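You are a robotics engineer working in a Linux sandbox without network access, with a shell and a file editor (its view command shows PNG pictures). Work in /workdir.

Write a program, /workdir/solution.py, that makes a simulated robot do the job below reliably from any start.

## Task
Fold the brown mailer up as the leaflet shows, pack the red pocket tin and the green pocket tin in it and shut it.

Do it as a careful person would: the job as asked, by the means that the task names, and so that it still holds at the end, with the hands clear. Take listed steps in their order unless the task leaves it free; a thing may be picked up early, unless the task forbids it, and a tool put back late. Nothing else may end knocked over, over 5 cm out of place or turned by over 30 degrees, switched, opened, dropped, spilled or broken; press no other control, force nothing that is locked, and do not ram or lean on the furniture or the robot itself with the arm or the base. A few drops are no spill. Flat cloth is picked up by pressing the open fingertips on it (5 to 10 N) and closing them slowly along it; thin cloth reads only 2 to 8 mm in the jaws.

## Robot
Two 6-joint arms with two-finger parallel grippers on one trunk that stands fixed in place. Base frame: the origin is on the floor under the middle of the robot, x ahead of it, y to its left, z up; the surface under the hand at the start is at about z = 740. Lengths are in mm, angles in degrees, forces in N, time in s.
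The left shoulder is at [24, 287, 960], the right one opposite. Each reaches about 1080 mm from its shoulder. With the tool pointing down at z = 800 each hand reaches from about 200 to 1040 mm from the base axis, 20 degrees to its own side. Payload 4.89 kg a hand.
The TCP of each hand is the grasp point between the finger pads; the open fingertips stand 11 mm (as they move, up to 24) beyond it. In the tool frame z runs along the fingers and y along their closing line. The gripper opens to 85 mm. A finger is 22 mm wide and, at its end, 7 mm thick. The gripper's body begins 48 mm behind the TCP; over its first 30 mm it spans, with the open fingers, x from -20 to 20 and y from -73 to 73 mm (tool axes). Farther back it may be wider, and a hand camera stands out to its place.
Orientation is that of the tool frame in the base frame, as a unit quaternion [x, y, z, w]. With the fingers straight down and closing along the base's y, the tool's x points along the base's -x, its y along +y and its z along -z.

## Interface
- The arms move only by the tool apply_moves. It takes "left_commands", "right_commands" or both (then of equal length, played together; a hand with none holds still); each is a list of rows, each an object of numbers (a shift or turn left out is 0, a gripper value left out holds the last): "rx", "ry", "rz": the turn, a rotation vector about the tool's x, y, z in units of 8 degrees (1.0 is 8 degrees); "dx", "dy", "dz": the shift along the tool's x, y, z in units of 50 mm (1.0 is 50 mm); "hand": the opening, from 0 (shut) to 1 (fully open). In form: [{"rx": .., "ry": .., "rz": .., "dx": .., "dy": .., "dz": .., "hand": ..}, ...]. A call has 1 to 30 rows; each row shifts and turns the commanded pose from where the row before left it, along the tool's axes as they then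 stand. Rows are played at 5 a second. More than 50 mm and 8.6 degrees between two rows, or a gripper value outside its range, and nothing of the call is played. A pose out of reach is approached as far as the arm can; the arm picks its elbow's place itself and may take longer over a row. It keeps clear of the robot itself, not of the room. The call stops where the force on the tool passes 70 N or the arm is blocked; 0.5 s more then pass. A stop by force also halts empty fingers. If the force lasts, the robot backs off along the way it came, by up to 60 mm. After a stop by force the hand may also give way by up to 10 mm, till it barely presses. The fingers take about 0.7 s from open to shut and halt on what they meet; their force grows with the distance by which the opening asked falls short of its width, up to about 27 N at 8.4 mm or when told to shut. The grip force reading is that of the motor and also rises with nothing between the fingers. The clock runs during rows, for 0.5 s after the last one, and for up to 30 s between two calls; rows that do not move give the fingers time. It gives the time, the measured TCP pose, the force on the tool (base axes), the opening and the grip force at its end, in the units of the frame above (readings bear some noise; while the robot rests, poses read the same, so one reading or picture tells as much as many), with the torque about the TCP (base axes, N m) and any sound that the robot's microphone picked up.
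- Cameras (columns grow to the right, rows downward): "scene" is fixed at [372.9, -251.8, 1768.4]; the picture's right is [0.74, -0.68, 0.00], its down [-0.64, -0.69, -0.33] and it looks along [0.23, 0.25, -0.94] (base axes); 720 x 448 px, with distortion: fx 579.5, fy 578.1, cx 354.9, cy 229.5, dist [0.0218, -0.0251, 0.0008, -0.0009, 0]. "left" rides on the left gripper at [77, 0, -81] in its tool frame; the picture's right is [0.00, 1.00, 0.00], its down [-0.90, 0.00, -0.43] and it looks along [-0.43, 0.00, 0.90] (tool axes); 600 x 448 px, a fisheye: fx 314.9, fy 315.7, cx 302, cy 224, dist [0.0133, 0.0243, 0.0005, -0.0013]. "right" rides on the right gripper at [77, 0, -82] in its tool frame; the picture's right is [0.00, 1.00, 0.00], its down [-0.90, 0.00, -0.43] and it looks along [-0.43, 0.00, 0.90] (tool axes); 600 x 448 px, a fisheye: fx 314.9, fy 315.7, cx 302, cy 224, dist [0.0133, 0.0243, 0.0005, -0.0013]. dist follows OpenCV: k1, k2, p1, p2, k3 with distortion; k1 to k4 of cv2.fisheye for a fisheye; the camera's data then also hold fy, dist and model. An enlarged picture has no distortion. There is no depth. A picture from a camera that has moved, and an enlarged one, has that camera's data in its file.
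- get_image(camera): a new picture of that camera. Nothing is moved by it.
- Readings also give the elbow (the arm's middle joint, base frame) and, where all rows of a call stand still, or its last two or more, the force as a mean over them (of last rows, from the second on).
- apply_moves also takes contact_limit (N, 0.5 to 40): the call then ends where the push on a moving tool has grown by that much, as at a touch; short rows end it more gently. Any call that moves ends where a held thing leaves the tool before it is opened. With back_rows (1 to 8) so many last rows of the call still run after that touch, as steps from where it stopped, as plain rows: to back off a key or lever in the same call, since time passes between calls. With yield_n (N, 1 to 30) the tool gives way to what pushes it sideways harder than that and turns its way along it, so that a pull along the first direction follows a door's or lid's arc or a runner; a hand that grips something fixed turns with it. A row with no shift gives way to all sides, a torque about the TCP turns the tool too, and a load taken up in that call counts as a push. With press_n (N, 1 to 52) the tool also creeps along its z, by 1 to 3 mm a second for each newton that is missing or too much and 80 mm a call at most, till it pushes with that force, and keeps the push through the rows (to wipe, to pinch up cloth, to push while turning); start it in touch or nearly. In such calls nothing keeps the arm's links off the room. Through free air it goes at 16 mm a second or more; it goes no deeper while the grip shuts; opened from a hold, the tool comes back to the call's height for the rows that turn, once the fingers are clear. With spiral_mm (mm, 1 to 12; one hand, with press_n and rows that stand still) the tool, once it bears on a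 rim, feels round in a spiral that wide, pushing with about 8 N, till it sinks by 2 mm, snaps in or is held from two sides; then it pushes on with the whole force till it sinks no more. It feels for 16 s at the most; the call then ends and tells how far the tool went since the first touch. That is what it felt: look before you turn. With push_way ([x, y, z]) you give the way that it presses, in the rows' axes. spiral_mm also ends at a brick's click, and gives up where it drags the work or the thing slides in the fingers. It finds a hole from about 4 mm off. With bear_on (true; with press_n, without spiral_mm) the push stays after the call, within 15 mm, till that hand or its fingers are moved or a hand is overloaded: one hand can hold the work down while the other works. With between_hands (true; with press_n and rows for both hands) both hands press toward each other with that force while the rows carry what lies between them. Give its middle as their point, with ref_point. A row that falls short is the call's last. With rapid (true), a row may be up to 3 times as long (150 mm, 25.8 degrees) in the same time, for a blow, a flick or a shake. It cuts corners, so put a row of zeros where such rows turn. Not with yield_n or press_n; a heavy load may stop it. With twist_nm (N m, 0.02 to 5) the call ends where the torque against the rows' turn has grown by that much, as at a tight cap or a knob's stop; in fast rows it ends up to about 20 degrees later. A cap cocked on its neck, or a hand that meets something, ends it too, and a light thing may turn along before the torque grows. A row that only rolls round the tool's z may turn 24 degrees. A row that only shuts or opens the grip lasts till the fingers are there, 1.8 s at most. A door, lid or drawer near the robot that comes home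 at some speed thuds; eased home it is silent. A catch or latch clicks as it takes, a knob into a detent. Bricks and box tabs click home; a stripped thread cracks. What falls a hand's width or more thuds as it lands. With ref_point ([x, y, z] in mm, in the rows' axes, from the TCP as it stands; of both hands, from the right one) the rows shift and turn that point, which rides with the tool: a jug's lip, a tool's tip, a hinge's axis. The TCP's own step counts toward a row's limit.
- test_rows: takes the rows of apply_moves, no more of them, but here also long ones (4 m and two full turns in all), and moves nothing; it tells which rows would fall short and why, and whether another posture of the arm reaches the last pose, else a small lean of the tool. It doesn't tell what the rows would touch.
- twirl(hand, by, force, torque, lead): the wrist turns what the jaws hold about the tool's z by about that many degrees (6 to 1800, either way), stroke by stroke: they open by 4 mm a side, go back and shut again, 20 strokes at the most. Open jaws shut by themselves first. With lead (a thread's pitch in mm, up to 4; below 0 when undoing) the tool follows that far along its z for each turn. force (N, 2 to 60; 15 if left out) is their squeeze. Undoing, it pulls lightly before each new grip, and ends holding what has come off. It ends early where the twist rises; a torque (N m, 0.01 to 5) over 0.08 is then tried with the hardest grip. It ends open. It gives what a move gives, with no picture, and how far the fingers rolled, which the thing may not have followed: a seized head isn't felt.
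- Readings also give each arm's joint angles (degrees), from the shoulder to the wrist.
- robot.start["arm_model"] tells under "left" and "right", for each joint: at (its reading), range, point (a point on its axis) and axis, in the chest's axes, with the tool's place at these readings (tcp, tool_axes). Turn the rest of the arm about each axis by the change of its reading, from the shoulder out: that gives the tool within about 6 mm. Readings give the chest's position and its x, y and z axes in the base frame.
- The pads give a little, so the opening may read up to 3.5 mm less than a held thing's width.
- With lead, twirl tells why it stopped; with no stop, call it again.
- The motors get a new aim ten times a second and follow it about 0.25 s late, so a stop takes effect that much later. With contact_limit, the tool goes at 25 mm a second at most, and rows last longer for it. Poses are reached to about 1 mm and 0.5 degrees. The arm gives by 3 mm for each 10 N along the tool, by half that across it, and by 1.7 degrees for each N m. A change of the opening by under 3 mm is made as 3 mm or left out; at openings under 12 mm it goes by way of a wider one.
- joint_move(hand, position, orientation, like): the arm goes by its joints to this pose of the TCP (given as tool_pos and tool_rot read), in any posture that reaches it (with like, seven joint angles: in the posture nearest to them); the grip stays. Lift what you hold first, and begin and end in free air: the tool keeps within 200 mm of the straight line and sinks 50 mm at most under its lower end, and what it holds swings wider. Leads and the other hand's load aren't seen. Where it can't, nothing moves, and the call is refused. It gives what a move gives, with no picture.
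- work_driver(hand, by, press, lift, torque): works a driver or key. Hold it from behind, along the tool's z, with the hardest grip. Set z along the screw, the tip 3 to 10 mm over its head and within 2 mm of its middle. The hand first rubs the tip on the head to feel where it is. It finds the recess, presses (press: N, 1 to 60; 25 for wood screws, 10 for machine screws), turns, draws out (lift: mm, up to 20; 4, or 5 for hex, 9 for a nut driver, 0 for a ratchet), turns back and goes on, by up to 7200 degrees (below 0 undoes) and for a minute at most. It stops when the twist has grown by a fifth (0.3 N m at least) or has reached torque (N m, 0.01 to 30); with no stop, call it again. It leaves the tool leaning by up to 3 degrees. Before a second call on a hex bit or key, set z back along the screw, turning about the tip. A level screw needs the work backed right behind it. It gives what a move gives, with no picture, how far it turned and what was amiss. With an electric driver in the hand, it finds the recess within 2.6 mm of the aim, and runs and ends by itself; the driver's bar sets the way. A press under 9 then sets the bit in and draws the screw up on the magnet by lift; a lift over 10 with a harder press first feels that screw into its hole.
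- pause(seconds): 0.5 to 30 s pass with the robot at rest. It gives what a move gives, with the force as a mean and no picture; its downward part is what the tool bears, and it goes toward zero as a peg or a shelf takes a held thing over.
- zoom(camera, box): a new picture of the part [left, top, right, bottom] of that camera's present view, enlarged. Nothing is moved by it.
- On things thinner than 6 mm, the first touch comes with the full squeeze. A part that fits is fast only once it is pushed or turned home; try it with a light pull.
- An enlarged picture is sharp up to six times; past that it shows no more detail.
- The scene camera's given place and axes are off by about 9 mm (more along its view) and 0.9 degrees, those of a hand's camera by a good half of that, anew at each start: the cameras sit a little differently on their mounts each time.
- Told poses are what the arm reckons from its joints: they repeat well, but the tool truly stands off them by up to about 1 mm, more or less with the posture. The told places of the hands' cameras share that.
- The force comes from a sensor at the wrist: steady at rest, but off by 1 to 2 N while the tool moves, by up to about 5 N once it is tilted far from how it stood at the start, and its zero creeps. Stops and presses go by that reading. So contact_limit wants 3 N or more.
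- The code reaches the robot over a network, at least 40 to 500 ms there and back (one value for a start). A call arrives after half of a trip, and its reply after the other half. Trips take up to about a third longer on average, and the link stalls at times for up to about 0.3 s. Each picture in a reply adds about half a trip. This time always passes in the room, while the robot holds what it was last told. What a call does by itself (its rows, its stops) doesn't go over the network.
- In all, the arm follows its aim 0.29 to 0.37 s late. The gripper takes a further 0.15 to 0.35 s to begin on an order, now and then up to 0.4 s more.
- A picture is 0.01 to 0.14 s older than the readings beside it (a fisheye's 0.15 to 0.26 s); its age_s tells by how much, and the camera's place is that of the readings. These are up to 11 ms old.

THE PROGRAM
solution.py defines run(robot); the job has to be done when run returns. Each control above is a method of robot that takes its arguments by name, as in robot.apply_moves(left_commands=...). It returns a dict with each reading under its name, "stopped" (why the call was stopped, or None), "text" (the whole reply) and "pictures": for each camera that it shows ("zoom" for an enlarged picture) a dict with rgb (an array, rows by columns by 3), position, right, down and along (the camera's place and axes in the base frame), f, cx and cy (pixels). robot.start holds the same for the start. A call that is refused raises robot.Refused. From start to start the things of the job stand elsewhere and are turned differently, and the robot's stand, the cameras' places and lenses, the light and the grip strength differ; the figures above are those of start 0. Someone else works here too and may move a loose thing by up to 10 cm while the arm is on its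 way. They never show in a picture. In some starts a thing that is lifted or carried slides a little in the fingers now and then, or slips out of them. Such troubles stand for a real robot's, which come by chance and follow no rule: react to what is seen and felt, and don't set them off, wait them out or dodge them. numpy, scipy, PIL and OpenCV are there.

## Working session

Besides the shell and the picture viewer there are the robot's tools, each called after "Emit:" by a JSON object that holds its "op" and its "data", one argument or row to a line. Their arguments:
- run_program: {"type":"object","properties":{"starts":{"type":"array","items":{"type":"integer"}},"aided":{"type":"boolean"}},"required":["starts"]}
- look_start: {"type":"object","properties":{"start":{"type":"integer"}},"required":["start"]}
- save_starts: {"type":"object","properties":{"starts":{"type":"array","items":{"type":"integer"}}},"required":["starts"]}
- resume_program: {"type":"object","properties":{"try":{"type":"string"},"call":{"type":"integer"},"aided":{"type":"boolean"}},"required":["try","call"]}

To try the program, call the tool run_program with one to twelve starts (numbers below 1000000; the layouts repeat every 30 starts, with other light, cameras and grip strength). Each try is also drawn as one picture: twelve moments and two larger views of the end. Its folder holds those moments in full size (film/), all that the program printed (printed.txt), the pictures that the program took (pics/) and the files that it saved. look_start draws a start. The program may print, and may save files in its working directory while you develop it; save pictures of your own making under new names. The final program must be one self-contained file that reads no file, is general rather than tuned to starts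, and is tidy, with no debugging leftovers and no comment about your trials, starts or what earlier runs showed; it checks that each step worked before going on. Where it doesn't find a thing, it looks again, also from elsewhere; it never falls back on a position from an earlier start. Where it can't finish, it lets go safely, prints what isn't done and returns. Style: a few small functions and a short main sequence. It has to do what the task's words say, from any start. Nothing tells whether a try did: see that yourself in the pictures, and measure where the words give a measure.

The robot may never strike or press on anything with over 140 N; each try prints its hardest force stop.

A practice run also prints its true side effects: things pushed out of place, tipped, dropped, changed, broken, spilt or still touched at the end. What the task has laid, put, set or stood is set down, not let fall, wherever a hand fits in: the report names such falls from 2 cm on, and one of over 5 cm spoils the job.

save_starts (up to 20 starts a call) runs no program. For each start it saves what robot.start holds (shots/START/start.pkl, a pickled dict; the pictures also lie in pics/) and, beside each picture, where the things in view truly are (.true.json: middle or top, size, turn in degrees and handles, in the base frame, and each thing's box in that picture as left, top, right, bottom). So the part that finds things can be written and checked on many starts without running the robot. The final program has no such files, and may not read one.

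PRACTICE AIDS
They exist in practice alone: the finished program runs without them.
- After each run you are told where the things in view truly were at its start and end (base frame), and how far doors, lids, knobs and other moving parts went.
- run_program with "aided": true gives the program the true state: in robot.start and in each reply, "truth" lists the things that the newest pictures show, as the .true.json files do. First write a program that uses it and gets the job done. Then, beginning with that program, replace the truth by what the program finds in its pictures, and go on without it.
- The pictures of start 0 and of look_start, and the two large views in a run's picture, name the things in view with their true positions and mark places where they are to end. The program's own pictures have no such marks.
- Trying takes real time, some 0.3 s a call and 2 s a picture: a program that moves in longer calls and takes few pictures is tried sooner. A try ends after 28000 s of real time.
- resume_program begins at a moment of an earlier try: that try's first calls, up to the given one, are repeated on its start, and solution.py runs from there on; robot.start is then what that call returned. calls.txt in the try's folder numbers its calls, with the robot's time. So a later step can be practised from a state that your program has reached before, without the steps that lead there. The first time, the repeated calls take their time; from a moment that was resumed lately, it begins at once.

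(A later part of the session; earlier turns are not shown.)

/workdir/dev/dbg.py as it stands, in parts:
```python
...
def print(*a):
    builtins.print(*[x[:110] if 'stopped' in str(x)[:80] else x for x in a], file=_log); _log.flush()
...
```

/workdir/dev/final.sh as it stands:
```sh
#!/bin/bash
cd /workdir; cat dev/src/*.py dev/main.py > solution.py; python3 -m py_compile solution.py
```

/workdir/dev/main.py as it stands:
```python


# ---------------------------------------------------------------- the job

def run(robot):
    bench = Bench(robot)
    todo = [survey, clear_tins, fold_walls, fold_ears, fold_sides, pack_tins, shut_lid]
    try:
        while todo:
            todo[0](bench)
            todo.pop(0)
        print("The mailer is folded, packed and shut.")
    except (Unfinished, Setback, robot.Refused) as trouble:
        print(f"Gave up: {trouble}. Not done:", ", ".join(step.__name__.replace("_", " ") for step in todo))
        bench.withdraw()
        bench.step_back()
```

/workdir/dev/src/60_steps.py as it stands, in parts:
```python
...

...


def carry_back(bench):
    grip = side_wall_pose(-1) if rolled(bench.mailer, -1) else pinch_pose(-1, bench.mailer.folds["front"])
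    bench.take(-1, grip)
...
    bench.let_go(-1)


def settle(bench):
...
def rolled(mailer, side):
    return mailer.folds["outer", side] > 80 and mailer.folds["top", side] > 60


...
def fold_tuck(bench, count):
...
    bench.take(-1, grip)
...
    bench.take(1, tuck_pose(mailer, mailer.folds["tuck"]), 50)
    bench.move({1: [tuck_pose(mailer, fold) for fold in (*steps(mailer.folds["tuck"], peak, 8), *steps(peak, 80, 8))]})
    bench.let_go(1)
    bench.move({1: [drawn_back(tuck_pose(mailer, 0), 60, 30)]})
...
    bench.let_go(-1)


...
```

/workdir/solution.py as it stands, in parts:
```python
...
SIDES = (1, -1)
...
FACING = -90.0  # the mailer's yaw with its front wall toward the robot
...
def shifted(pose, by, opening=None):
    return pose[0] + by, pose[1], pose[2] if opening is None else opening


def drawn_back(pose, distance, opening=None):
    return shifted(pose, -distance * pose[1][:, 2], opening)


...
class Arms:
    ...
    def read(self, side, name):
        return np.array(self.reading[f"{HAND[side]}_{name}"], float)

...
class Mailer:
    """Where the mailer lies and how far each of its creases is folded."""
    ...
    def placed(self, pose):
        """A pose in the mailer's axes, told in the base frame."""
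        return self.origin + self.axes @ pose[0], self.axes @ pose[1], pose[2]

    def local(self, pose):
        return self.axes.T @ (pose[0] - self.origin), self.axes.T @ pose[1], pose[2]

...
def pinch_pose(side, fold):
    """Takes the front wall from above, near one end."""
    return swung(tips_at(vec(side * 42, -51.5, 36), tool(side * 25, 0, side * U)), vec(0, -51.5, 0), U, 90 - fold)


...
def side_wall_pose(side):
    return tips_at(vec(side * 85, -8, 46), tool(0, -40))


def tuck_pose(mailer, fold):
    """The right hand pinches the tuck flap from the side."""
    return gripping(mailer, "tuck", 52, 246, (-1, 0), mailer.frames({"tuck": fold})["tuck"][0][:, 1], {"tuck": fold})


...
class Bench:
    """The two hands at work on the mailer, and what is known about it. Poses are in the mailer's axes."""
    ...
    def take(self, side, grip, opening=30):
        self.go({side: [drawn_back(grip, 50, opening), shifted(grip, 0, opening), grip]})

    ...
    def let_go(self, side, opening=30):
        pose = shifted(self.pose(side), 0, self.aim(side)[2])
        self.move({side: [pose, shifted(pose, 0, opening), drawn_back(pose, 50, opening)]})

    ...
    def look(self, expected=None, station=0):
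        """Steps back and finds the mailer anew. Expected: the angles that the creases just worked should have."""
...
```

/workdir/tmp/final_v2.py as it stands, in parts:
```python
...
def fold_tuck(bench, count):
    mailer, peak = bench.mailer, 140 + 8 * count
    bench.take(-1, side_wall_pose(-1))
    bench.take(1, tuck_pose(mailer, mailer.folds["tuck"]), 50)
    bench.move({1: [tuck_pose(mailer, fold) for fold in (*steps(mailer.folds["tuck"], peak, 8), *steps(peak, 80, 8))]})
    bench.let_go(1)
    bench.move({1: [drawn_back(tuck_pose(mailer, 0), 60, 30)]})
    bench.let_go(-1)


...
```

Emit:
{"op": "resume_program", "data": {
  "try": "049_start94",
  "call": 366
}}

```text
start 94: the program ran to its end; ended at 746 s after 15 calls; force stops 0; side effects: sample mailer left side is still touched; sample mailer left inner is still touched; picture: runs/050_start94/film.png
truly, at the start (base frame, mm): brown mailer middle [749.0, 41.0, 741.0], turned 101.0 degrees; red pocket tin middle [852.0, 238.0, 749.0], turned 3.0 degrees; brown mailer inside top [745.0, 41.0, 743.0], turned 101.0 degrees; green pocket tin middle [766.0, -309.0, 749.0], turned 113.0 degrees; brown mailer right back ear middle [648.0, 131.0, 741.0], turned to 0.0 degrees (shut 90.0, open 0.0); brown mailer right inner wall middle [712.0, 227.0, 741.0], turned to -0.0 degrees (shut 90.0, open 0.0); brown mailer right lid wing middle [568.0, 107.0, 741.0], turned to 0.0 degrees (shut 90.0, open 0.0); brown mailer right wall top middle [718.0, 193.0, 741.0], turned to -0.0 degrees (shut 90.0, open 0.0); brown mailer right outer wall middle [725.0, 159.0, 741.0], turned to -0.0 degrees (shut 90.0, open 0.0); brown mailer left lid wing middle [608.0, -89.0, 741.0], turned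 to 0.0 degrees (shut 90.0, open 0.0); brown mailer back wall middle [668.0, 25.0, 741.0], turned to -0.0 degrees (shut 90.0, open 0.0); brown mailer lid middle [588.0, 9.0, 741.0], turned to -0.0 degrees (shut 90.0, open 0.0); brown mailer left back ear middle [690.0, -80.0, 741.0], turned to 0.0 degrees (shut 90.0, open 0.0); brown mailer right front ear middle [808.0, 163.0, 741.0], turned to -0.0 degrees (shut 90.0, open 0.0); brown mailer left inner wall middle [786.0, -144.0, 741.0], turned to -0.0 degrees (shut 90.0, open 0.0); brown mailer left wall top middle [780.0, -110.0, 741.0], turned to -0.0 degrees (shut 90.0, open 0.0)
truly, at the end (base frame, mm): brown mailer middle [667.0, 5.0, 742.0], turned -96.0 degrees; red pocket tin middle [670.0, 41.0, 752.0], turned -2.0 degrees; brown mailer inside top [671.0, 5.0, 743.0], turned -96.0 degrees; green pocket tin middle [678.0, -20.0, 752.0], turned 76.0 degrees; brown mailer left wall top middle [676.0, 90.0, 804.0], turned to 94.9 degrees (shut 90.0, open 0.0); brown mailer left front ear middle [647.0, 93.0, 772.0], turned to 89.5 degrees (shut 90.0, open 0.0); brown mailer left inner wall middle [676.0, 87.0, 773.0], turned to 85.5 degrees (shut 90.0, open 0.0); brown mailer left outer wall middle [677.0, 93.0, 773.0], turned to 89.6 degrees (shut 90.0, open 0.0); brown mailer right lid wing middle [711.0, -100.0, 854.0], turned to -9.2 degrees (shut 90.0, open 0.0); brown mailer left back ear middle [705.0, 87.0, 772.0], turned to 89.5 degrees (shut 90.0, open 0.0); brown mailer front wall middle [616.0, 10.0, 773.0], turned to 89.5 degrees (shut 90.0, open 0.0); brown mailer left lid wing middle [728.0, 99.0, 854.0], turned to 0.3 degrees (shut 90.0, open 0.0); brown mailer tuck flap middle [690.0,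 3.0, 914.0], turned to 68.2 degrees (shut 90.0, open 0.0); brown mailer right wall top middle [659.0, -80.0, 804.0], turned to 93.1 degrees (shut 90.0, open 0.0); brown mailer back wall middle [719.0, 0.0, 773.0], turned to 89.9 degrees (shut 90.0, open 0.0); brown mailer lid middle [717.0, 0.0, 854.0], turned to 1.5 degrees (shut 90.0, open 0.0)
truly, parts that move: brown mailer right back ear turns from 90 (shut) to 0 (open) degrees: 0 at the start, -45.6 to 165.9 on the way, 89.4 at the end; brown mailer right inner wall turns from 90 (shut) to 0 (open) degrees: -0 at the start, -0 to 108.5 on the way, 86.2 at the end; brown mailer right lid wing turns from 90 (shut) to 0 (open) degrees: 0 at the start, -9.2 to 1.2 on the way, -9.2 at the end; brown mailer right wall top turns from 90 (shut) to 0 (open) degrees: -0 at the start, -0 to 99.4 on the way, 93.1 at the end; brown mailer right outer wall turns from 90 (shut) to 0 (open) degrees: -0 at the start, -0 to 90.3 on the way, 89.6 at the end; brown mailer left lid wing turns from 90 (shut) to 0 (open) degrees: 0 at the start, 0 to 0.4 on the way, 0.3 at the end; brown mailer back wall turns from 90 (shut) to 0 (open) degrees: -0 at the start, -0 to 152.5 on the way, 89.9 at the end; brown mailer lid turns from 90 (shut) to 0 (open) degrees: -0 at the start, -3 to 13.2 on the way, 1.5 at the end
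[array([ -2.,   1.,   0., 118., 140.,  56.,  10.]), array([ -3.,   1.,   0., 118., 140.,  56.,   9.])]

660.6368355491597 6.276499773822412 -95.85834390493622 -0.8015657744174519 1.4535232002789262
[-1] None [ -2.   1.   0. 118. 139.  56.  10.] [ 586. -174. 1040.]
[-1] None [ -2.   1.   0. 118. 140.  56.  10.] [ 586. -173. 1040.]
[1] None [-8. 31.  0. 92. 65.  2. 31.] [ 698. -126. 1026.]
[1] None [-3. 41.  0. 96. 95. -1. 46.] [706. -81. 935.]
[1] None [  -3.   49.    0.   78.    8.   -2. -110.] [675. -77. 909.]
[1] right hand out of reach, approached as far as the arm can [  -6.   61.    0.   67.  -50.   -3. -171.] [ 674. -102.  908.]
 [21.1, 40.1, 0.0, 115.4, 194.5, 99.7, 11.9]
left_elbow: [313.0, 315.0, 1285.1]
right_tool_pos: [674.3, -101.8, 908.0]
right_tool_rot: [0.082, 0.721, 0.688, -0.011]
right_contact_force: [1.5, 2.5, -0.5]
right_moment: [0.03, 0.18, 0.26]
right_grip_width: 29.9
right_grip_force: 0.2
right_joint angles: [-5.5, 61.1, 0.0, 67.0, -50.5, -3.0, -171.3]
right_elbow: [430.9, -449.0, 1165.0]
right hand out of reach, approached as far as the arm can: row 3 (row 3: joint 6 at its end (1 is at the shoulder); short by 5.0 mm and 0.0 degrees)
right joints allow a turn about the tool's z of: [360.0, -10.0]
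chest position: [0.1, 0.1, 960.0]
chest axes: [[1.0, 0.0, -0.0001], [0.0, 1.0, 0.0], [0.0001, 0.0, 1.0]]
```

```bash
cd /workdir; cp tmp/final_v2.py solution.py
python3 - <<'EOF'
def sub(f,a,b):
    s=open(f).read(); assert s.count(a)==1,(a,s.count(a)); open(f,'w').write(s.replace(a,b))
f='dev/src/60_steps.py'
sub(f,'''def carry_back(bench):
    """Takes the mailer by a wall and slides it to its working place on the table."""
    grip = side_wall_pose(-1) if rolled(bench.mailer, -1) else pinch_pose(-1, bench.mailer.folds["front"])
    bench.take(-1, grip)
    bench.move({-1: [bench.mailer.local(Mailer(bench.edge + 117, 0, FACING).placed(shifted(grip, W)))]}, step=15)
    bench.let_go(-1)
''','''def slide(bench, grip, yaw):
    """The left hand, with that grip on the mailer, slides it to its working place on the table."""
    goal = Mailer(bench.edge + 117, 0, yaw, bench.mailer.folds)
    bench.move({-1: [bench.mailer.local(goal.placed(shifted(grip, height * W))) for height in (1, 0)]}, step=15)
    bench.mailer = goal


def carry_back(bench):
    grip = side_wall_pose(-1) if rolled(bench.mailer, -1) else pinch_pose(-1, bench.mailer.folds["front"])
    bench.take(-1, grip)
    slide(bench, grip, FACING)
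    bench.let_go(-1)
''')
sub(f,'''    mailer, peak = bench.mailer, 140 + 8 * count
    bench.take(-1, side_wall_pose(-1))
''','''    """The mailer is turned a little for this, which keeps the right wrist away from its singular posture."""
    mailer, peak, grip = bench.mailer, 140 + 8 * count, side_wall_pose(-1)
    bench.take(-1, grip)
    slide(bench, grip, FACING + 10)
''')
sub(f,'''    bench.move({1: [drawn_back(tuck_pose(mailer, 0), 60, 30)]})
''','''    bench.move({1: [drawn_back(tuck_pose(mailer, 0), 60, 30)]})
    slide(bench, grip, FACING)
''')
EOF
cat dev/src/*.py > solution.py; cat >> solution.py <<'EOF'

def run(robot):
    np.set_printoptions(precision=0, suppress=True, linewidth=200)
    bench = Bench(robot)
    square = {(n, s): 90.0 for n in ("outer", "top", "inner", "front ear", "back ear") for s in SIDES} | {"front": 90.0, "back": 90.0}
    bench.mailer = Mailer(666, 1, -90, square)
    bench.loose = ["lid", "tuck"]
    bench.edge = 548
    bench.look()
    old = bench.arms.move
    def move(ways, **k):
        why = old(ways, **k)
        print(list(ways), why, bench.arms.read(1, "joint angles"), bench.arms.read(1, "contact_force"), bench.arms.read(-1, "contact_force"))
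        return why
    bench.arms.move = move
    fold_tuck(bench, 0)
    bench.look({"tuck": 70})
    m = bench.mailer
    print(m.x, m.y, m.yaw, m.folds["lid"], m.folds["tuck"])
EOF
```

```text
(no output)
```

Emit:
{"op": "resume_program", "data": {
  "try": "049_start94",
  "call": 366
}}

```text
start 94: the program ran to its end; ended at 761 s after 25 calls; force stops 0; side effects: none; picture: runs/051_start94/film.png
truly, at the start (base frame, mm): brown mailer middle [749.0, 41.0, 741.0], turned 101.0 degrees; red pocket tin middle [852.0, 238.0, 749.0], turned 3.0 degrees; brown mailer inside top [745.0, 41.0, 743.0], turned 101.0 degrees; green pocket tin middle [766.0, -309.0, 749.0], turned 113.0 degrees; brown mailer right back ear middle [648.0, 131.0, 741.0], turned to 0.0 degrees (shut 90.0, open 0.0); brown mailer right inner wall middle [712.0, 227.0, 741.0], turned to -0.0 degrees (shut 90.0, open 0.0); brown mailer right lid wing middle [568.0, 107.0, 741.0], turned to 0.0 degrees (shut 90.0, open 0.0); brown mailer right wall top middle [718.0, 193.0, 741.0], turned to -0.0 degrees (shut 90.0, open 0.0); brown mailer right outer wall middle [725.0, 159.0, 741.0], turned to -0.0 degrees (shut 90.0, open 0.0); brown mailer left lid wing middle [608.0, -89.0, 741.0], turned to 0.0 degrees (shut 90.0, open 0.0); brown mailer back wall middle [668.0, 25.0, 741.0], turned to -0.0 degrees (shut 90.0, open 0.0); brown mailer lid middle [588.0, 9.0, 741.0], turned to -0.0 degrees (shut 90.0, open 0.0); brown mailer left back ear middle [690.0, -80.0, 741.0], turned to 0.0 degrees (shut 90.0, open 0.0); brown mailer right front ear middle [808.0, 163.0, 741.0], turned to -0.0 degrees (shut 90.0, open 0.0); brown mailer left inner wall middle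 [786.0, -144.0, 741.0], turned to -0.0 degrees (shut 90.0, open 0.0); brown mailer left wall top middle [780.0, -110.0, 741.0], turned to -0.0 degrees (shut 90.0, open 0.0)
truly, at the end (base frame, mm): brown mailer middle [672.0, 0.0, 741.0], turned -90.0 degrees; red pocket tin middle [670.0, 35.0, 752.0], turned 4.0 degrees; brown mailer inside top [676.0, 0.0, 743.0], turned -90.0 degrees; green pocket tin middle [685.0, -24.0, 752.0], turned 83.0 degrees; brown mailer tuck flap middle [695.0, 0.0, 915.0], turned to 66.6 degrees (shut 90.0, open 0.0); brown mailer left lid wing middle [722.0, 100.0, 854.0], turned to 0.3 degrees (shut 90.0, open 0.0); brown mailer right lid wing middle [726.0, -100.0, 854.0], turned to -9.3 degrees (shut 90.0, open 0.0); brown mailer right wall top middle [672.0, -85.0, 804.0], turned to 93.1 degrees (shut 90.0, open 0.0); brown mailer left wall top middle [672.0, 85.0, 804.0], turned to 93.1 degrees (shut 90.0, open 0.0); brown mailer lid middle [722.0, 0.0, 854.0], turned to 1.4 degrees (shut 90.0, open 0.0); brown mailer right outer wall middle [672.0, -89.0, 773.0], turned to 89.6 degrees (shut 90.0, open 0.0); brown mailer left outer wall middle [672.0, 88.0, 773.0], turned to 89.6 degrees (shut 90.0, open 0.0); brown mailer right inner wall middle [672.0, -81.0, 773.0], turned to 86.2 degrees (shut 90.0, open 0.0); brown mailer left inner wall middle [672.0, 81.0, 773.0], turned to 86.2 degrees (shut 90.0, open 0.0); brown mailer front wall middle [620.0, 0.0, 773.0], turned to 89.5 degrees (shut 90.0, open 0.0); brown mailer back wall middle [723.0, 0.0, 773.0], turned to 90.1 degrees (shut 90.0, open 0.0)
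truly, parts that move: brown mailer right back ear turns from 90 (shut) to 0 (open) degrees: 0 at the start, 0 to 0 on the way, 0 at the end; brown mailer right inner wall turns from 90 (shut) to 0 (open) degrees: -0 at the start, -0 to 86.2 on the way, 86.2 at the end; brown mailer right lid wing turns from 90 (shut) to 0 (open) degrees: 0 at the start, -9.3 to 0.4 on the way, -9.3 at the end; brown mailer right wall top turns from 90 (shut) to 0 (open) degrees: -0 at the start, -0 to 93.2 on the way, 93.1 at the end; brown mailer right outer wall turns from 90 (shut) to 0 (open) degrees: -0 at the start, -0 to 89.6 on the way, 89.6 at the end; brown mailer left lid wing turns from 90 (shut) to 0 (open) degrees: 0 at the start, 0 to 0.3 on the way, 0.3 at the end; brown mailer back wall turns from 90 (shut) to 0 (open) degrees: -0 at the start, -0 to 90.1 on the way, 90.1 at the end; brown mailer lid turns from 90 (shut) to 0 (open) degrees: -0 at the start, -0 to 4.1 on the way, 1.4 at the end
[-1] None [ -2.   1.   0. 118. 139.  56.  10.] [-1.  1. -0.] [ 0. -0.  1.]
[-1] None [ -2.   1.   0. 118. 140.  56.  10.] [-1.  2. -0.] [ 0. -0.  2.]
[-1] None [ -2.   1.   0. 118. 139.  56.  10.] [-1.  2. -0.] [ 0. -0.  2.]
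[1] None [-5. 51.  0. 53. 15. 15. -0.] [ 2.  2. -1.] [0. 0. 1.]
[1] None [-2. 56.  0. 58. 23. 11. -2.] [2. 2. 0.] [-0. -1.  2.]
[1] None [ -2.  54.   0.  67.  30.  12. -80.] [2. 3. 0.] [ 0. -1.  1.]
[1] None [ -6.  54.   0.  66.  30.  16. -80.] [ 2.  2. -1.] [ 0. -0.  2.]
[1] None [-6. 57.  0. 57. 24. 16.  1.] [ 2.  2. -1.] [ 0. -0.  2.]
[-1] None [-6. 56.  0. 57. 24. 16.  1.] [ 2.  2. -1.] [ 0. -0.  2.]
[-1] None [-6. 56.  0. 57. 24. 16.  1.] [ 1.  2. -1.] [0. 0. 1.]
[1, -1] None [ -2.   1.   0. 118. 140.  56.  10.] [-1.  2. -0.] [ 0. -0.  0.]
666.3149917081442 1.6717103497014865 -89.63376576100902 1.0576840625309576 65.65966240990423
```

```bash
cd /workdir; cp tmp/final_v2.py solution.py
```

```text
(no output)
```

```bash
cd /workdir; dev/final.sh; cp solution.py tmp/final_v3.py; diff tmp/final_v2.py solution.py | grep -c '^[<>]'; tail -16 solution.py | head -4
```

```text
17


# ---------------------------------------------------------------- the job
```

Emit:
{"op": "run_program", "data": {
  "starts": [124,128,100,101,102,103,104,105,106,107,108,109]
}}

```text
start 124: the program ran to its end; ended at 956 s after 481 calls; force stops 0; side effects: none; picture: runs/052_start124/film.png
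truly, at the start (base frame, mm): brown mailer middle [749.0, 41.0, 741.0], turned 101.0 degrees; red pocket tin middle [852.0, 238.0, 749.0], turned 3.0 degrees; brown mailer inside top [745.0, 41.0, 743.0], turned 101.0 degrees; green pocket tin middle [766.0, -309.0, 749.0], turned 113.0 degrees; brown mailer left lid wing middle [608.0, -89.0, 741.0], turned to 0.0 degrees (shut 90.0, open 0.0); brown mailer left back ear middle [690.0, -80.0, 741.0], turned to 0.0 degrees (shut 90.0, open 0.0); brown mailer tuck flap middle [512.0, -6.0, 741.0], turned to -0.0 degrees (shut 90.0, open 0.0); brown mailer lid middle [588.0, 9.0, 741.0], turned to -0.0 degrees (shut 90.0, open 0.0); brown mailer left inner wall middle [786.0, -144.0, 741.0], turned to -0.0 degrees (shut 90.0, open 0.0); brown mailer left wall top middle [780.0, -110.0, 741.0], turned to -0.0 degrees (shut 90.0, open 0.0); brown mailer left outer wall middle [773.0, -76.0, 741.0], turned to -0.0 degrees (shut 90.0, open 0.0); brown mailer back wall middle [668.0, 25.0, 741.0], turned to -0.0 degrees (shut 90.0, open 0.0); brown mailer right lid wing middle [568.0, 107.0, 741.0], turned to 0.0 degrees (shut 90.0, open 0.0); brown mailer left front ear middle [850.0, -48.0, 741.0], turned to -0.0 degrees (shut 90.0, open 0.0); brown mailer right back ear middle [648.0, 131.0, 741.0], turned to 0.0 degrees (shut 90.0, open 0.0)
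truly, at the end (base frame, mm): brown mailer right wall top middle [681.0, -86.0, 804.0], turned to 91.7 degrees (shut 90.0, open 0.0); brown mailer left wall top middle [684.0, 84.0, 804.0], turned to 92.5 degrees (shut 90.0, open 0.0); brown mailer right lid wing middle [683.0, -75.0, 779.0], turned to 97.7 degrees (shut 90.0, open 0.0); brown mailer right outer wall middle [681.0, -90.0, 773.0], turned to 89.6 degrees (shut 90.0, open 0.0); brown mailer left lid wing middle [686.0, 73.0, 779.0], turned to 97.4 degrees (shut 90.0, open 0.0); brown mailer left outer wall middle [685.0, 87.0, 773.0], turned to 89.6 degrees (shut 90.0, open 0.0); brown mailer right inner wall middle [681.0, -82.0, 774.0], turned to 87.7 degrees (shut 90.0, open 0.0); brown mailer left inner wall middle [684.0, 80.0, 774.0], turned to 86.8 degrees (shut 90.0, open 0.0); brown mailer lid middle [683.0, -1.0, 802.0], turned to 91.5 degrees (shut 90.0, open 0.0); brown mailer front wall middle [631.0, 0.0, 773.0], turned to 89.3 degrees (shut 90.0, open 0.0); brown mailer tuck flap middle [634.0, 0.0, 772.0], turned to 88.1 degrees (shut 90.0, open 0.0); brown mailer back wall middle [734.0, -2.0, 773.0], turned to 91.1 degrees (shut 90.0, open 0.0)
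truly, parts that move: brown mailer left lid wing turns from 90 (shut) to 0 (open) degrees: 0 at the start, 0 to 172 on the way, 97.4 at the end; brown mailer left back ear turns from 90 (shut) to 0 (open) degrees: 0 at the start, -40.3 to 169.4 on the way, 89.8 at the end; brown mailer tuck flap turns from 90 (shut) to 0 (open) degrees: -0 at the start, -0 to 108 on the way, 88.1 at the end; brown mailer lid turns from 90 (shut) to 0 (open) degrees: -0 at the start, -2.3 to 91.5 on the way, 91.5 at the end; brown mailer left inner wall turns from 90 (shut) to 0 (open) degrees: -0 at the start, -0 to 109.5 on the way, 86.8 at the end; brown mailer left wall top turns from 90 (shut) to 0 (open) degrees: -0 at the start, -0.4 to 99 on the way, 92.5 at the end; brown mailer left outer wall turns from 90 (shut) to 0 (open) degrees: -0 at the start, -0.2 to 90.4 on the way, 89.6 at the end; brown mailer back wall turns from 90 (shut) to 0 (open) degrees: -0 at the start, -0 to 151.1 on the way, 91.1 at the end
The mailer is folded, packed and shut.

start 128: the program ran to its end; ended at 1018 s after 453 calls; force stops 0; side effects: none; picture: runs/052_start128/film.png
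truly, at the start (base frame, mm): brown mailer middle [554.0, 1.0, 741.0], turned -127.0 degrees; red pocket tin middle [744.0, 230.0, 749.0], turned -80.0 degrees; brown mailer inside top [557.0, -1.0, 743.0], turned -127.0 degrees; green pocket tin middle [615.0, -408.0, 749.0], turned 18.0 degrees; brown mailer left front ear middle [553.0, 136.0, 741.0], turned to -0.0 degrees (shut 90.0, open 0.0); brown mailer left wall top middle [647.0, 125.0, 741.0], turned to -0.0 degrees (shut 90.0, open 0.0); brown mailer left outer wall middle [626.0, 97.0, 741.0], turned to -0.0 degrees (shut 90.0, open 0.0); brown mailer right lid wing middle [625.0, -178.0, 741.0], turned to 0.0 degrees (shut 90.0, open 0.0); brown mailer left inner wall middle [667.0, 152.0, 741.0], turned to -0.0 degrees (shut 90.0, open 0.0); brown mailer front wall middle [488.0, 51.0, 741.0], turned to 0.0 degrees (shut 90.0, open 0.0); brown mailer tuck flap middle [748.0, -144.0, 741.0], turned to -0.0 degrees (shut 90.0, open 0.0); brown mailer right back ear middle [555.0, -134.0, 741.0], turned to 0.0 degrees (shut 90.0, open 0.0); brown mailer left back ear middle [684.0, 38.0, 741.0], turned to 0.0 degrees (shut 90.0, open 0.0); brown mailer lid middle [685.0, -98.0, 741.0], turned to -0.0 degrees (shut 90.0, open 0.0); brown mailer right front ear middle [424.0, -36.0, 741.0], turned to -0.0 degrees (shut 90.0, open 0.0); brown mailer back wall middle [620.0, -49.0, 741.0], turned to -0.0 degrees (shut 90.0, open 0.0)
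truly, at the end (base frame, mm): brown mailer right wall top middle [485.0, -85.0, 804.0], turned to 91.9 degrees (shut 90.0, open 0.0); brown mailer left wall top middle [487.0, 85.0, 804.0], turned to 92.2 degrees (shut 90.0, open 0.0); brown mailer right lid wing middle [487.0, -74.0, 779.0], turned to 98.4 degrees (shut 90.0, open 0.0); brown mailer left lid wing middle [489.0, 73.0, 779.0], turned to 98.6 degrees (shut 90.0, open 0.0); brown mailer right outer wall middle [485.0, -89.0, 773.0], turned to 89.6 degrees (shut 90.0, open 0.0); brown mailer left outer wall middle [487.0, 88.0, 773.0], turned to 89.6 degrees (shut 90.0, open 0.0); brown mailer right inner wall middle [485.0, -81.0, 774.0], turned to 87.4 degrees (shut 90.0, open 0.0); brown mailer left inner wall middle [487.0, 81.0, 774.0], turned to 87.2 degrees (shut 90.0, open 0.0); brown mailer lid middle [487.0, 0.0, 802.0], turned to 91.4 degrees (shut 90.0, open 0.0); brown mailer front wall middle [434.0, 1.0, 773.0], turned to 89.2 degrees (shut 90.0, open 0.0); brown mailer back wall middle [537.0, -1.0, 773.0], turned to 91.2 degrees (shut 90.0, open 0.0)
truly, parts that move: brown mailer left front ear turns from 90 (shut) to 0 (open) degrees: -0 at the start, -42.5 to 172 on the way, 89.5 at the end; brown mailer left wall top turns from 90 (shut) to 0 (open) degrees: -0 at the start, -0.5 to 98.8 on the way, 92.2 at the end; brown mailer left outer wall turns from 90 (shut) to 0 (open) degrees: -0 at the start, -0 to 90.4 on the way, 89.6 at the end; brown mailer right lid wing turns from 90 (shut) to 0 (open) degrees: 0 at the start, -10.5 to 172 on the way, 98.4 at the end; brown mailer left inner wall turns from 90 (shut) to 0 (open) degrees: -0 at the start, -0 to 108.6 on the way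, 87.2 at the end; brown mailer front wall turns from 90 (shut) to 0 (open) degrees: 0 at the start, 0 to 150.4 on the way, 89.2 at the end; brown mailer tuck flap turns from 90 (shut) to 0 (open) degrees: -0 at the start, -0 to 109.5 on the way, 88.1 at the end; brown mailer right back ear turns from 90 (shut) to 0 (open) degrees: 0 at the start, -49 to 163.2 on the way, 89.5 at the end
setting the red tin aside: the tin is not in the jaws
The mailer is folded, packed and shut.

start 100: the program ran to its end; ended at 976 s after 480 calls; force stops 0; side effects: none; picture: runs/052_start100/film.png
truly, at the start (base frame, mm): brown mailer middle [623.0, -65.0, 741.0], turned -105.0 degrees; red pocket tin middle [699.0, 201.0, 749.0], turned -9.0 degrees; brown mailer inside top [626.0, -66.0, 743.0], turned -105.0 degrees; green pocket tin middle [781.0, -359.0, 749.0], turned 64.0 degrees; brown mailer left inner wall middle [673.0, 117.0, 741.0], turned to -0.0 degrees (shut 90.0, open 0.0); brown mailer left wall top middle [664.0, 85.0, 741.0], turned to -0.0 degrees (shut 90.0, open 0.0); brown mailer right inner wall middle [572.0, -247.0, 741.0], turned to -0.0 degrees (shut 90.0, open 0.0); brown mailer left outer wall middle [655.0, 51.0, 741.0], turned to -0.0 degrees (shut 90.0, open 0.0); brown mailer left front ear middle [573.0, 61.0, 741.0], turned to -0.0 degrees (shut 90.0, open 0.0); brown mailer right wall top middle [581.0, -214.0, 741.0], turned to -0.0 degrees (shut 90.0, open 0.0); brown mailer right outer wall middle [591.0, -180.0, 741.0], turned to -0.0 degrees (shut 90.0, open 0.0); brown mailer left back ear middle [730.0, 17.0, 741.0], turned to 0.0 degrees (shut 90.0, open 0.0); brown mailer right back ear middle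 [673.0, -190.0, 741.0], turned to 0.0 degrees (shut 90.0, open 0.0); brown mailer right front ear middle [515.0, -147.0, 741.0], turned to -0.0 degrees (shut 90.0, open 0.0); brown mailer right lid wing middle [754.0, -205.0, 741.0], turned to 0.0 degrees (shut 90.0, open 0.0); brown mailer left lid wing middle [808.0, -12.0, 741.0], turned to 0.0 degrees (shut 90.0, open 0.0)
truly, at the end (base frame, mm): brown mailer middle [585.0, -3.0, 741.0], turned -91.0 degrees; brown mailer left wall top middle [586.0, 82.0, 804.0], turned to 94.4 degrees (shut 90.0, open 0.0); brown mailer right wall top middle [584.0, -88.0, 804.0], turned to 92.2 degrees (shut 90.0, open 0.0); brown mailer left lid wing middle [587.0, 71.0, 779.0], turned to 97.0 degrees (shut 90.0, open 0.0); brown mailer left outer wall middle [586.0, 85.0, 773.0], turned to 89.6 degrees (shut 90.0, open 0.0); brown mailer right lid wing middle [586.0, -77.0, 779.0], turned to 96.9 degrees (shut 90.0, open 0.0); brown mailer right outer wall middle [584.0, -92.0, 773.0], turned to 89.6 degrees (shut 90.0, open 0.0); brown mailer left inner wall middle [586.0, 78.0, 773.0], turned to 84.9 degrees (shut 90.0, open 0.0); brown mailer right inner wall middle [584.0, -85.0, 774.0], turned to 87.1 degrees (shut 90.0, open 0.0); brown mailer lid middle [585.0, -3.0, 802.0], turned to 91.5 degrees (shut 90.0, open 0.0); brown mailer front wall middle [533.0, -3.0, 773.0], turned to 89.2 degrees (shut 90.0, open 0.0); brown mailer tuck flap middle [536.0, -3.0, 772.0], turned to 88.1 degrees (shut 90.0, open 0.0); brown mailer back wall middle [636.0, -4.0, 773.0], turned to 91.2 degrees (shut 90.0, open 0.0)
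truly, parts that move: brown mailer left inner wall turns from 90 (shut) to 0 (open) degrees: -0 at the start, -0 to 109.2 on the way, 84.9 at the end; brown mailer left wall top turns from 90 (shut) to 0 (open) degrees: -0 at the start, -0.4 to 98.9 on the way, 94.4 at the end; brown mailer right inner wall turns from 90 (shut) to 0 (open) degrees: -0 at the start, -0 to 108.9 on the way, 87.1 at the end; brown mailer left outer wall turns from 90 (shut) to 0 (open) degrees: -0 at the start, -0.1 to 90.5 on the way, 89.6 at the end; brown mailer left front ear turns from 90 (shut) to 0 (open) degrees: -0 at the start, -40.8 to 172 on the way, 89.8 at the end; brown mailer right wall top turns from 90 (shut) to 0 (open) degrees: -0 at the start, -0 to 98.1 on the way, 92.2 at the end; brown mailer right outer wall turns from 90 (shut) to 0 (open) degrees: -0 at the start, -0 to 90.4 on the way, 89.6 at the end; brown mailer left back ear turns from 90 (shut) to 0 (open) degrees: 0 at the start, -41.7 to 169.7 on the way, 89.8 at the end
setting the red tin aside: the tin is not in the jaws
The mailer is folded, packed and shut.

start 101: the program ran to its end; ended at 789 s after 435 calls; force stops 0; side effects: none; picture: runs/052_start101/film.png
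truly, at the start (base frame, mm): brown mailer middle [531.0, 48.0, 741.0], turned -98.0 degrees; red pocket tin middle [692.0, 295.0, 749.0], turned -99.0 degrees; brown mailer inside top [535.0, 48.0, 743.0], turned -98.0 degrees; green pocket tin middle [702.0, -192.0, 749.0], turned -162.0 degrees; brown mailer right wall top middle [510.0, -105.0, 741.0], turned to -0.0 degrees (shut 90.0, open 0.0); brown mailer right inner wall middle [506.0, -139.0, 741.0], turned to -0.0 degrees (shut 90.0, open 0.0); brown mailer right outer wall middle [515.0, -70.0, 741.0], turned to -0.0 degrees (shut 90.0, open 0.0); brown mailer right back ear middle [598.0, -69.0, 741.0], turned to 0.0 degrees (shut 90.0, open 0.0); brown mailer right front ear middle [436.0, -47.0, 741.0], turned to -0.0 degrees (shut 90.0, open 0.0); brown mailer right lid wing middle [681.0, -73.0, 741.0], turned to 0.0 degrees (shut 90.0, open 0.0); brown mailer back wall middle [614.0, 37.0, 741.0], turned to -0.0 degrees (shut 90.0, open 0.0); brown mailer front wall middle [449.0, 60.0, 741.0], turned to 0.0 degrees (shut 90.0, open 0.0); brown mailer lid middle [694.0, 26.0, 741.0], turned to -0.0 degrees (shut 90.0, open 0.0); brown mailer left inner wall middle [556.0, 236.0, 741.0], turned to -0.0 degrees (shut 90.0, open 0.0); brown mailer left wall top middle [552.0, 202.0, 741.0], turned to -0.0 degrees (shut 90.0, open 0.0); brown mailer left outer wall middle [547.0, 167.0, 741.0], turned to -0.0 degrees (shut 90.0, open 0.0)
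truly, at the end (base frame, mm): brown mailer middle [532.0, 0.0, 742.0], turned -90.0 degrees; brown mailer left wall top middle [533.0, 85.0, 804.0], turned to 94.8 degrees (shut 90.0, open 0.0); brown mailer right wall top middle [531.0, -85.0, 804.0], turned to 92.3 degrees (shut 90.0, open 0.0); brown mailer left lid wing middle [534.0, 74.0, 779.0], turned to 96.9 degrees (shut 90.0, open 0.0); brown mailer left outer wall middle [533.0, 89.0, 773.0], turned to 89.6 degrees (shut 90.0, open 0.0); brown mailer right lid wing middle [533.0, -74.0, 779.0], turned to 97.0 degrees (shut 90.0, open 0.0); brown mailer right outer wall middle [531.0, -88.0, 773.0], turned to 89.6 degrees (shut 90.0, open 0.0); brown mailer left inner wall middle [533.0, 82.0, 773.0], turned to 84.5 degrees (shut 90.0, open 0.0); brown mailer right inner wall middle [531.0, -81.0, 774.0], turned to 87.1 degrees (shut 90.0, open 0.0); brown mailer lid middle [532.0, 0.0, 802.0], turned to 91.5 degrees (shut 90.0, open 0.0); brown mailer front wall middle [480.0, 1.0, 773.0], turned to 89.3 degrees (shut 90.0, open 0.0); brown mailer back wall middle [583.0, 0.0, 773.0], turned to 91.1 degrees (shut 90.0, open 0.0)
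truly, parts that move: brown mailer right wall top turns from 90 (shut) to 0 (open) degrees: -0 at the start, -0.1 to 98.1 on the way, 92.3 at the end; brown mailer right inner wall turns from 90 (shut) to 0 (open) degrees: -0 at the start, -0 to 109.2 on the way, 87.1 at the end; brown mailer right outer wall turns from 90 (shut) to 0 (open) degrees: -0 at the start, -0 to 90.4 on the way, 89.6 at the end; brown mailer right back ear turns from 90 (shut) to 0 (open) degrees: 0 at the start, -42.7 to 164.7 on the way, 89.5 at the end; brown mailer right front ear turns from 90 (shut) to 0 (open) degrees: -0 at the start, -42.8 to 170 on the way, 89.4 at the end; brown mailer right lid wing turns from 90 (shut) to 0 (open) degrees: 0 at the start, -10.7 to 172 on the way, 97 at the end; brown mailer back wall turns from 90 (shut) to 0 (open) degrees: -0 at the start, -0 to 151.7 on the way, 91.1 at the end; brown mailer front wall turns from 90 (shut) to 0 (open) degrees: 0 at the start, 0 to 150.5 on the way, 89.3 at the end
The mailer is folded, packed and shut.

start 102: the program ran to its end; ended at 856 s after 461 calls; force stops 0; side effects: none; picture: runs/052_start102/film.png
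truly, at the start (base frame, mm): brown mailer middle [553.0, -131.0, 741.0], turned -104.0 degrees; red pocket tin middle [658.0, 168.0, 749.0], turned 120.0 degrees; brown mailer inside top [557.0, -132.0, 743.0], turned -104.0 degrees; green pocket tin middle [614.0, -376.0, 749.0], turned -165.0 degrees; brown mailer left inner wall middle [600.0, 52.0, 741.0], turned to -0.0 degrees (shut 90.0, open 0.0); brown mailer left wall top middle [591.0, 19.0, 741.0], turned to -0.0 degrees (shut 90.0, open 0.0); brown mailer left front ear middle [501.0, -6.0, 741.0], turned to -0.0 degrees (shut 90.0, open 0.0); brown mailer left outer wall middle [583.0, -14.0, 741.0], turned to -0.0 degrees (shut 90.0, open 0.0); brown mailer right inner wall middle [506.0, -314.0, 741.0], turned to -0.0 degrees (shut 90.0, open 0.0); brown mailer left back ear middle [659.0, -47.0, 741.0], turned to 0.0 degrees (shut 90.0, open 0.0); brown mailer right wall top middle [515.0, -281.0, 741.0], turned to -0.0 degrees (shut 90.0, open 0.0); brown mailer right back ear middle [605.0, -255.0, 741.0], turned to 0.0 degrees (shut 90.0, open 0.0); brown mailer right outer wall middle [523.0, -247.0, 741.0], turned to -0.0 degrees (shut 90.0, open 0.0); brown mailer right lid wing middle [687.0, -268.0, 741.0], turned to 0.0 degrees (shut 90.0, open 0.0); brown mailer front wall middle [473.0, -110.0, 741.0], turned to 0.0 degrees (shut 90.0, open 0.0); brown mailer left lid wing middle [737.0, -74.0, 741.0], turned to 0.0 degrees (shut 90.0, open 0.0)
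truly, at the end (base frame, mm): brown mailer right wall top middle [533.0, -82.0, 804.0], turned to 92.3 degrees (shut 90.0, open 0.0); brown mailer left wall top middle [538.0, 88.0, 804.0], turned to 92.2 degrees (shut 90.0, open 0.0); brown mailer right lid wing middle [535.0, -72.0, 779.0], turned to 96.2 degrees (shut 90.0, open 0.0); brown mailer right outer wall middle [533.0, -86.0, 773.0], turned to 89.6 degrees (shut 90.0, open 0.0); brown mailer left lid wing middle [540.0, 77.0, 779.0], turned to 96.1 degrees (shut 90.0, open 0.0); brown mailer left outer wall middle [538.0, 91.0, 773.0], turned to 89.6 degrees (shut 90.0, open 0.0); brown mailer right inner wall middle [533.0, -79.0, 774.0], turned to 87.1 degrees (shut 90.0, open 0.0); brown mailer left inner wall middle [538.0, 84.0, 774.0], turned to 87.2 degrees (shut 90.0, open 0.0); brown mailer lid middle [536.0, 3.0, 802.0], turned to 91.5 degrees (shut 90.0, open 0.0); brown mailer front wall middle [484.0, 4.0, 773.0], turned to 89.3 degrees (shut 90.0, open 0.0); brown mailer back wall middle [587.0, 1.0, 773.0], turned to 91.1 degrees (shut 90.0, open 0.0)
truly, parts that move: brown mailer left inner wall turns from 90 (shut) to 0 (open) degrees: -0 at the start, -0 to 109.3 on the way, 87.2 at the end; brown mailer left wall top turns from 90 (shut) to 0 (open) degrees: -0 at the start, -0.5 to 98.5 on the way, 92.2 at the end; brown mailer left front ear turns from 90 (shut) to 0 (open) degrees: -0 at the start, -46.6 to 172 on the way, 89.5 at the end; brown mailer left outer wall turns from 90 (shut) to 0 (open) degrees: -0 at the start, -0 to 90.1 on the way, 89.6 at the end; brown mailer right inner wall turns from 90 (shut) to 0 (open) degrees: -0 at the start, -0 to 108.7 on the way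, 87.1 at the end; brown mailer left back ear turns from 90 (shut) to 0 (open) degrees: 0 at the start, -40.1 to 170.4 on the way, 89.5 at the end; brown mailer right wall top turns from 90 (shut) to 0 (open) degrees: -0 at the start, -0 to 98.3 on the way, 92.3 at the end; brown mailer right back ear turns from 90 (shut) to 0 (open) degrees: 0 at the start, -40.1 to 166.6 on the way, 89.5 at the end
The mailer is folded, packed and shut.

start 103: the program ran to its end; ended at 1060 s after 465 calls; force stops 0; side effects: none; picture: runs/052_start103/film.png
truly, at the start (base frame, mm): brown mailer middle [537.0, -117.0, 741.0], turned -126.0 degrees; red pocket tin middle [698.0, 253.0, 749.0], turned -176.0 degrees; brown mailer inside top [540.0, -119.0, 743.0], turned -126.0 degrees; green pocket tin middle [581.0, -511.0, 749.0], turned -30.0 degrees; brown mailer left front ear middle [534.0, 18.0, 741.0], turned to -0.0 degrees (shut 90.0, open 0.0); brown mailer right lid wing middle [612.0, -294.0, 741.0], turned to 0.0 degrees (shut 90.0, open 0.0); brown mailer left inner wall middle [648.0, 36.0, 741.0], turned to -0.0 degrees (shut 90.0, open 0.0); brown mailer left wall top middle [628.0, 9.0, 741.0], turned to -0.0 degrees (shut 90.0, open 0.0); brown mailer left outer wall middle [607.0, -20.0, 741.0], turned to -0.0 degrees (shut 90.0, open 0.0); brown mailer tuck flap middle [733.0, -259.0, 741.0], turned to -0.0 degrees (shut 90.0, open 0.0); brown mailer lid middle [670.0, -213.0, 741.0], turned to -0.0 degrees (shut 90.0, open 0.0); brown mailer front wall middle [470.0, -69.0, 741.0], turned to 0.0 degrees (shut 90.0, open 0.0); brown mailer right back ear middle [540.0, -252.0, 741.0], turned to 0.0 degrees (shut 90.0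, open 0.0); brown mailer left back ear middle [666.0, -78.0, 741.0], turned to 0.0 degrees (shut 90.0, open 0.0); brown mailer back wall middle [605.0, -166.0, 741.0], turned to -0.0 degrees (shut 90.0, open 0.0); brown mailer left lid wing middle [729.0, -132.0, 741.0], turned to 0.0 degrees (shut 90.0, open 0.0)
truly, at the end (base frame, mm): brown mailer right wall top middle [487.0, -86.0, 804.0], turned to 91.9 degrees (shut 90.0, open 0.0); brown mailer left wall top middle [488.0, 85.0, 804.0], turned to 94.2 degrees (shut 90.0, open 0.0); brown mailer left lid wing middle [490.0, 73.0, 779.0], turned to 98.0 degrees (shut 90.0, open 0.0); brown mailer right lid wing middle [489.0, -74.0, 779.0], turned to 98.1 degrees (shut 90.0, open 0.0); brown mailer right outer wall middle [487.0, -89.0, 773.0], turned to 89.6 degrees (shut 90.0, open 0.0); brown mailer left outer wall middle [488.0, 88.0, 773.0], turned to 89.6 degrees (shut 90.0, open 0.0); brown mailer right inner wall middle [487.0, -82.0, 774.0], turned to 87.5 degrees (shut 90.0, open 0.0); brown mailer left inner wall middle [488.0, 81.0, 773.0], turned to 85.1 degrees (shut 90.0, open 0.0); brown mailer lid middle [488.0, 0.0, 802.0], turned to 91.5 degrees (shut 90.0, open 0.0); brown mailer front wall middle [436.0, 0.0, 773.0], turned to 89.3 degrees (shut 90.0, open 0.0); brown mailer back wall middle [538.0, -1.0, 773.0], turned to 91.1 degrees (shut 90.0, open 0.0)
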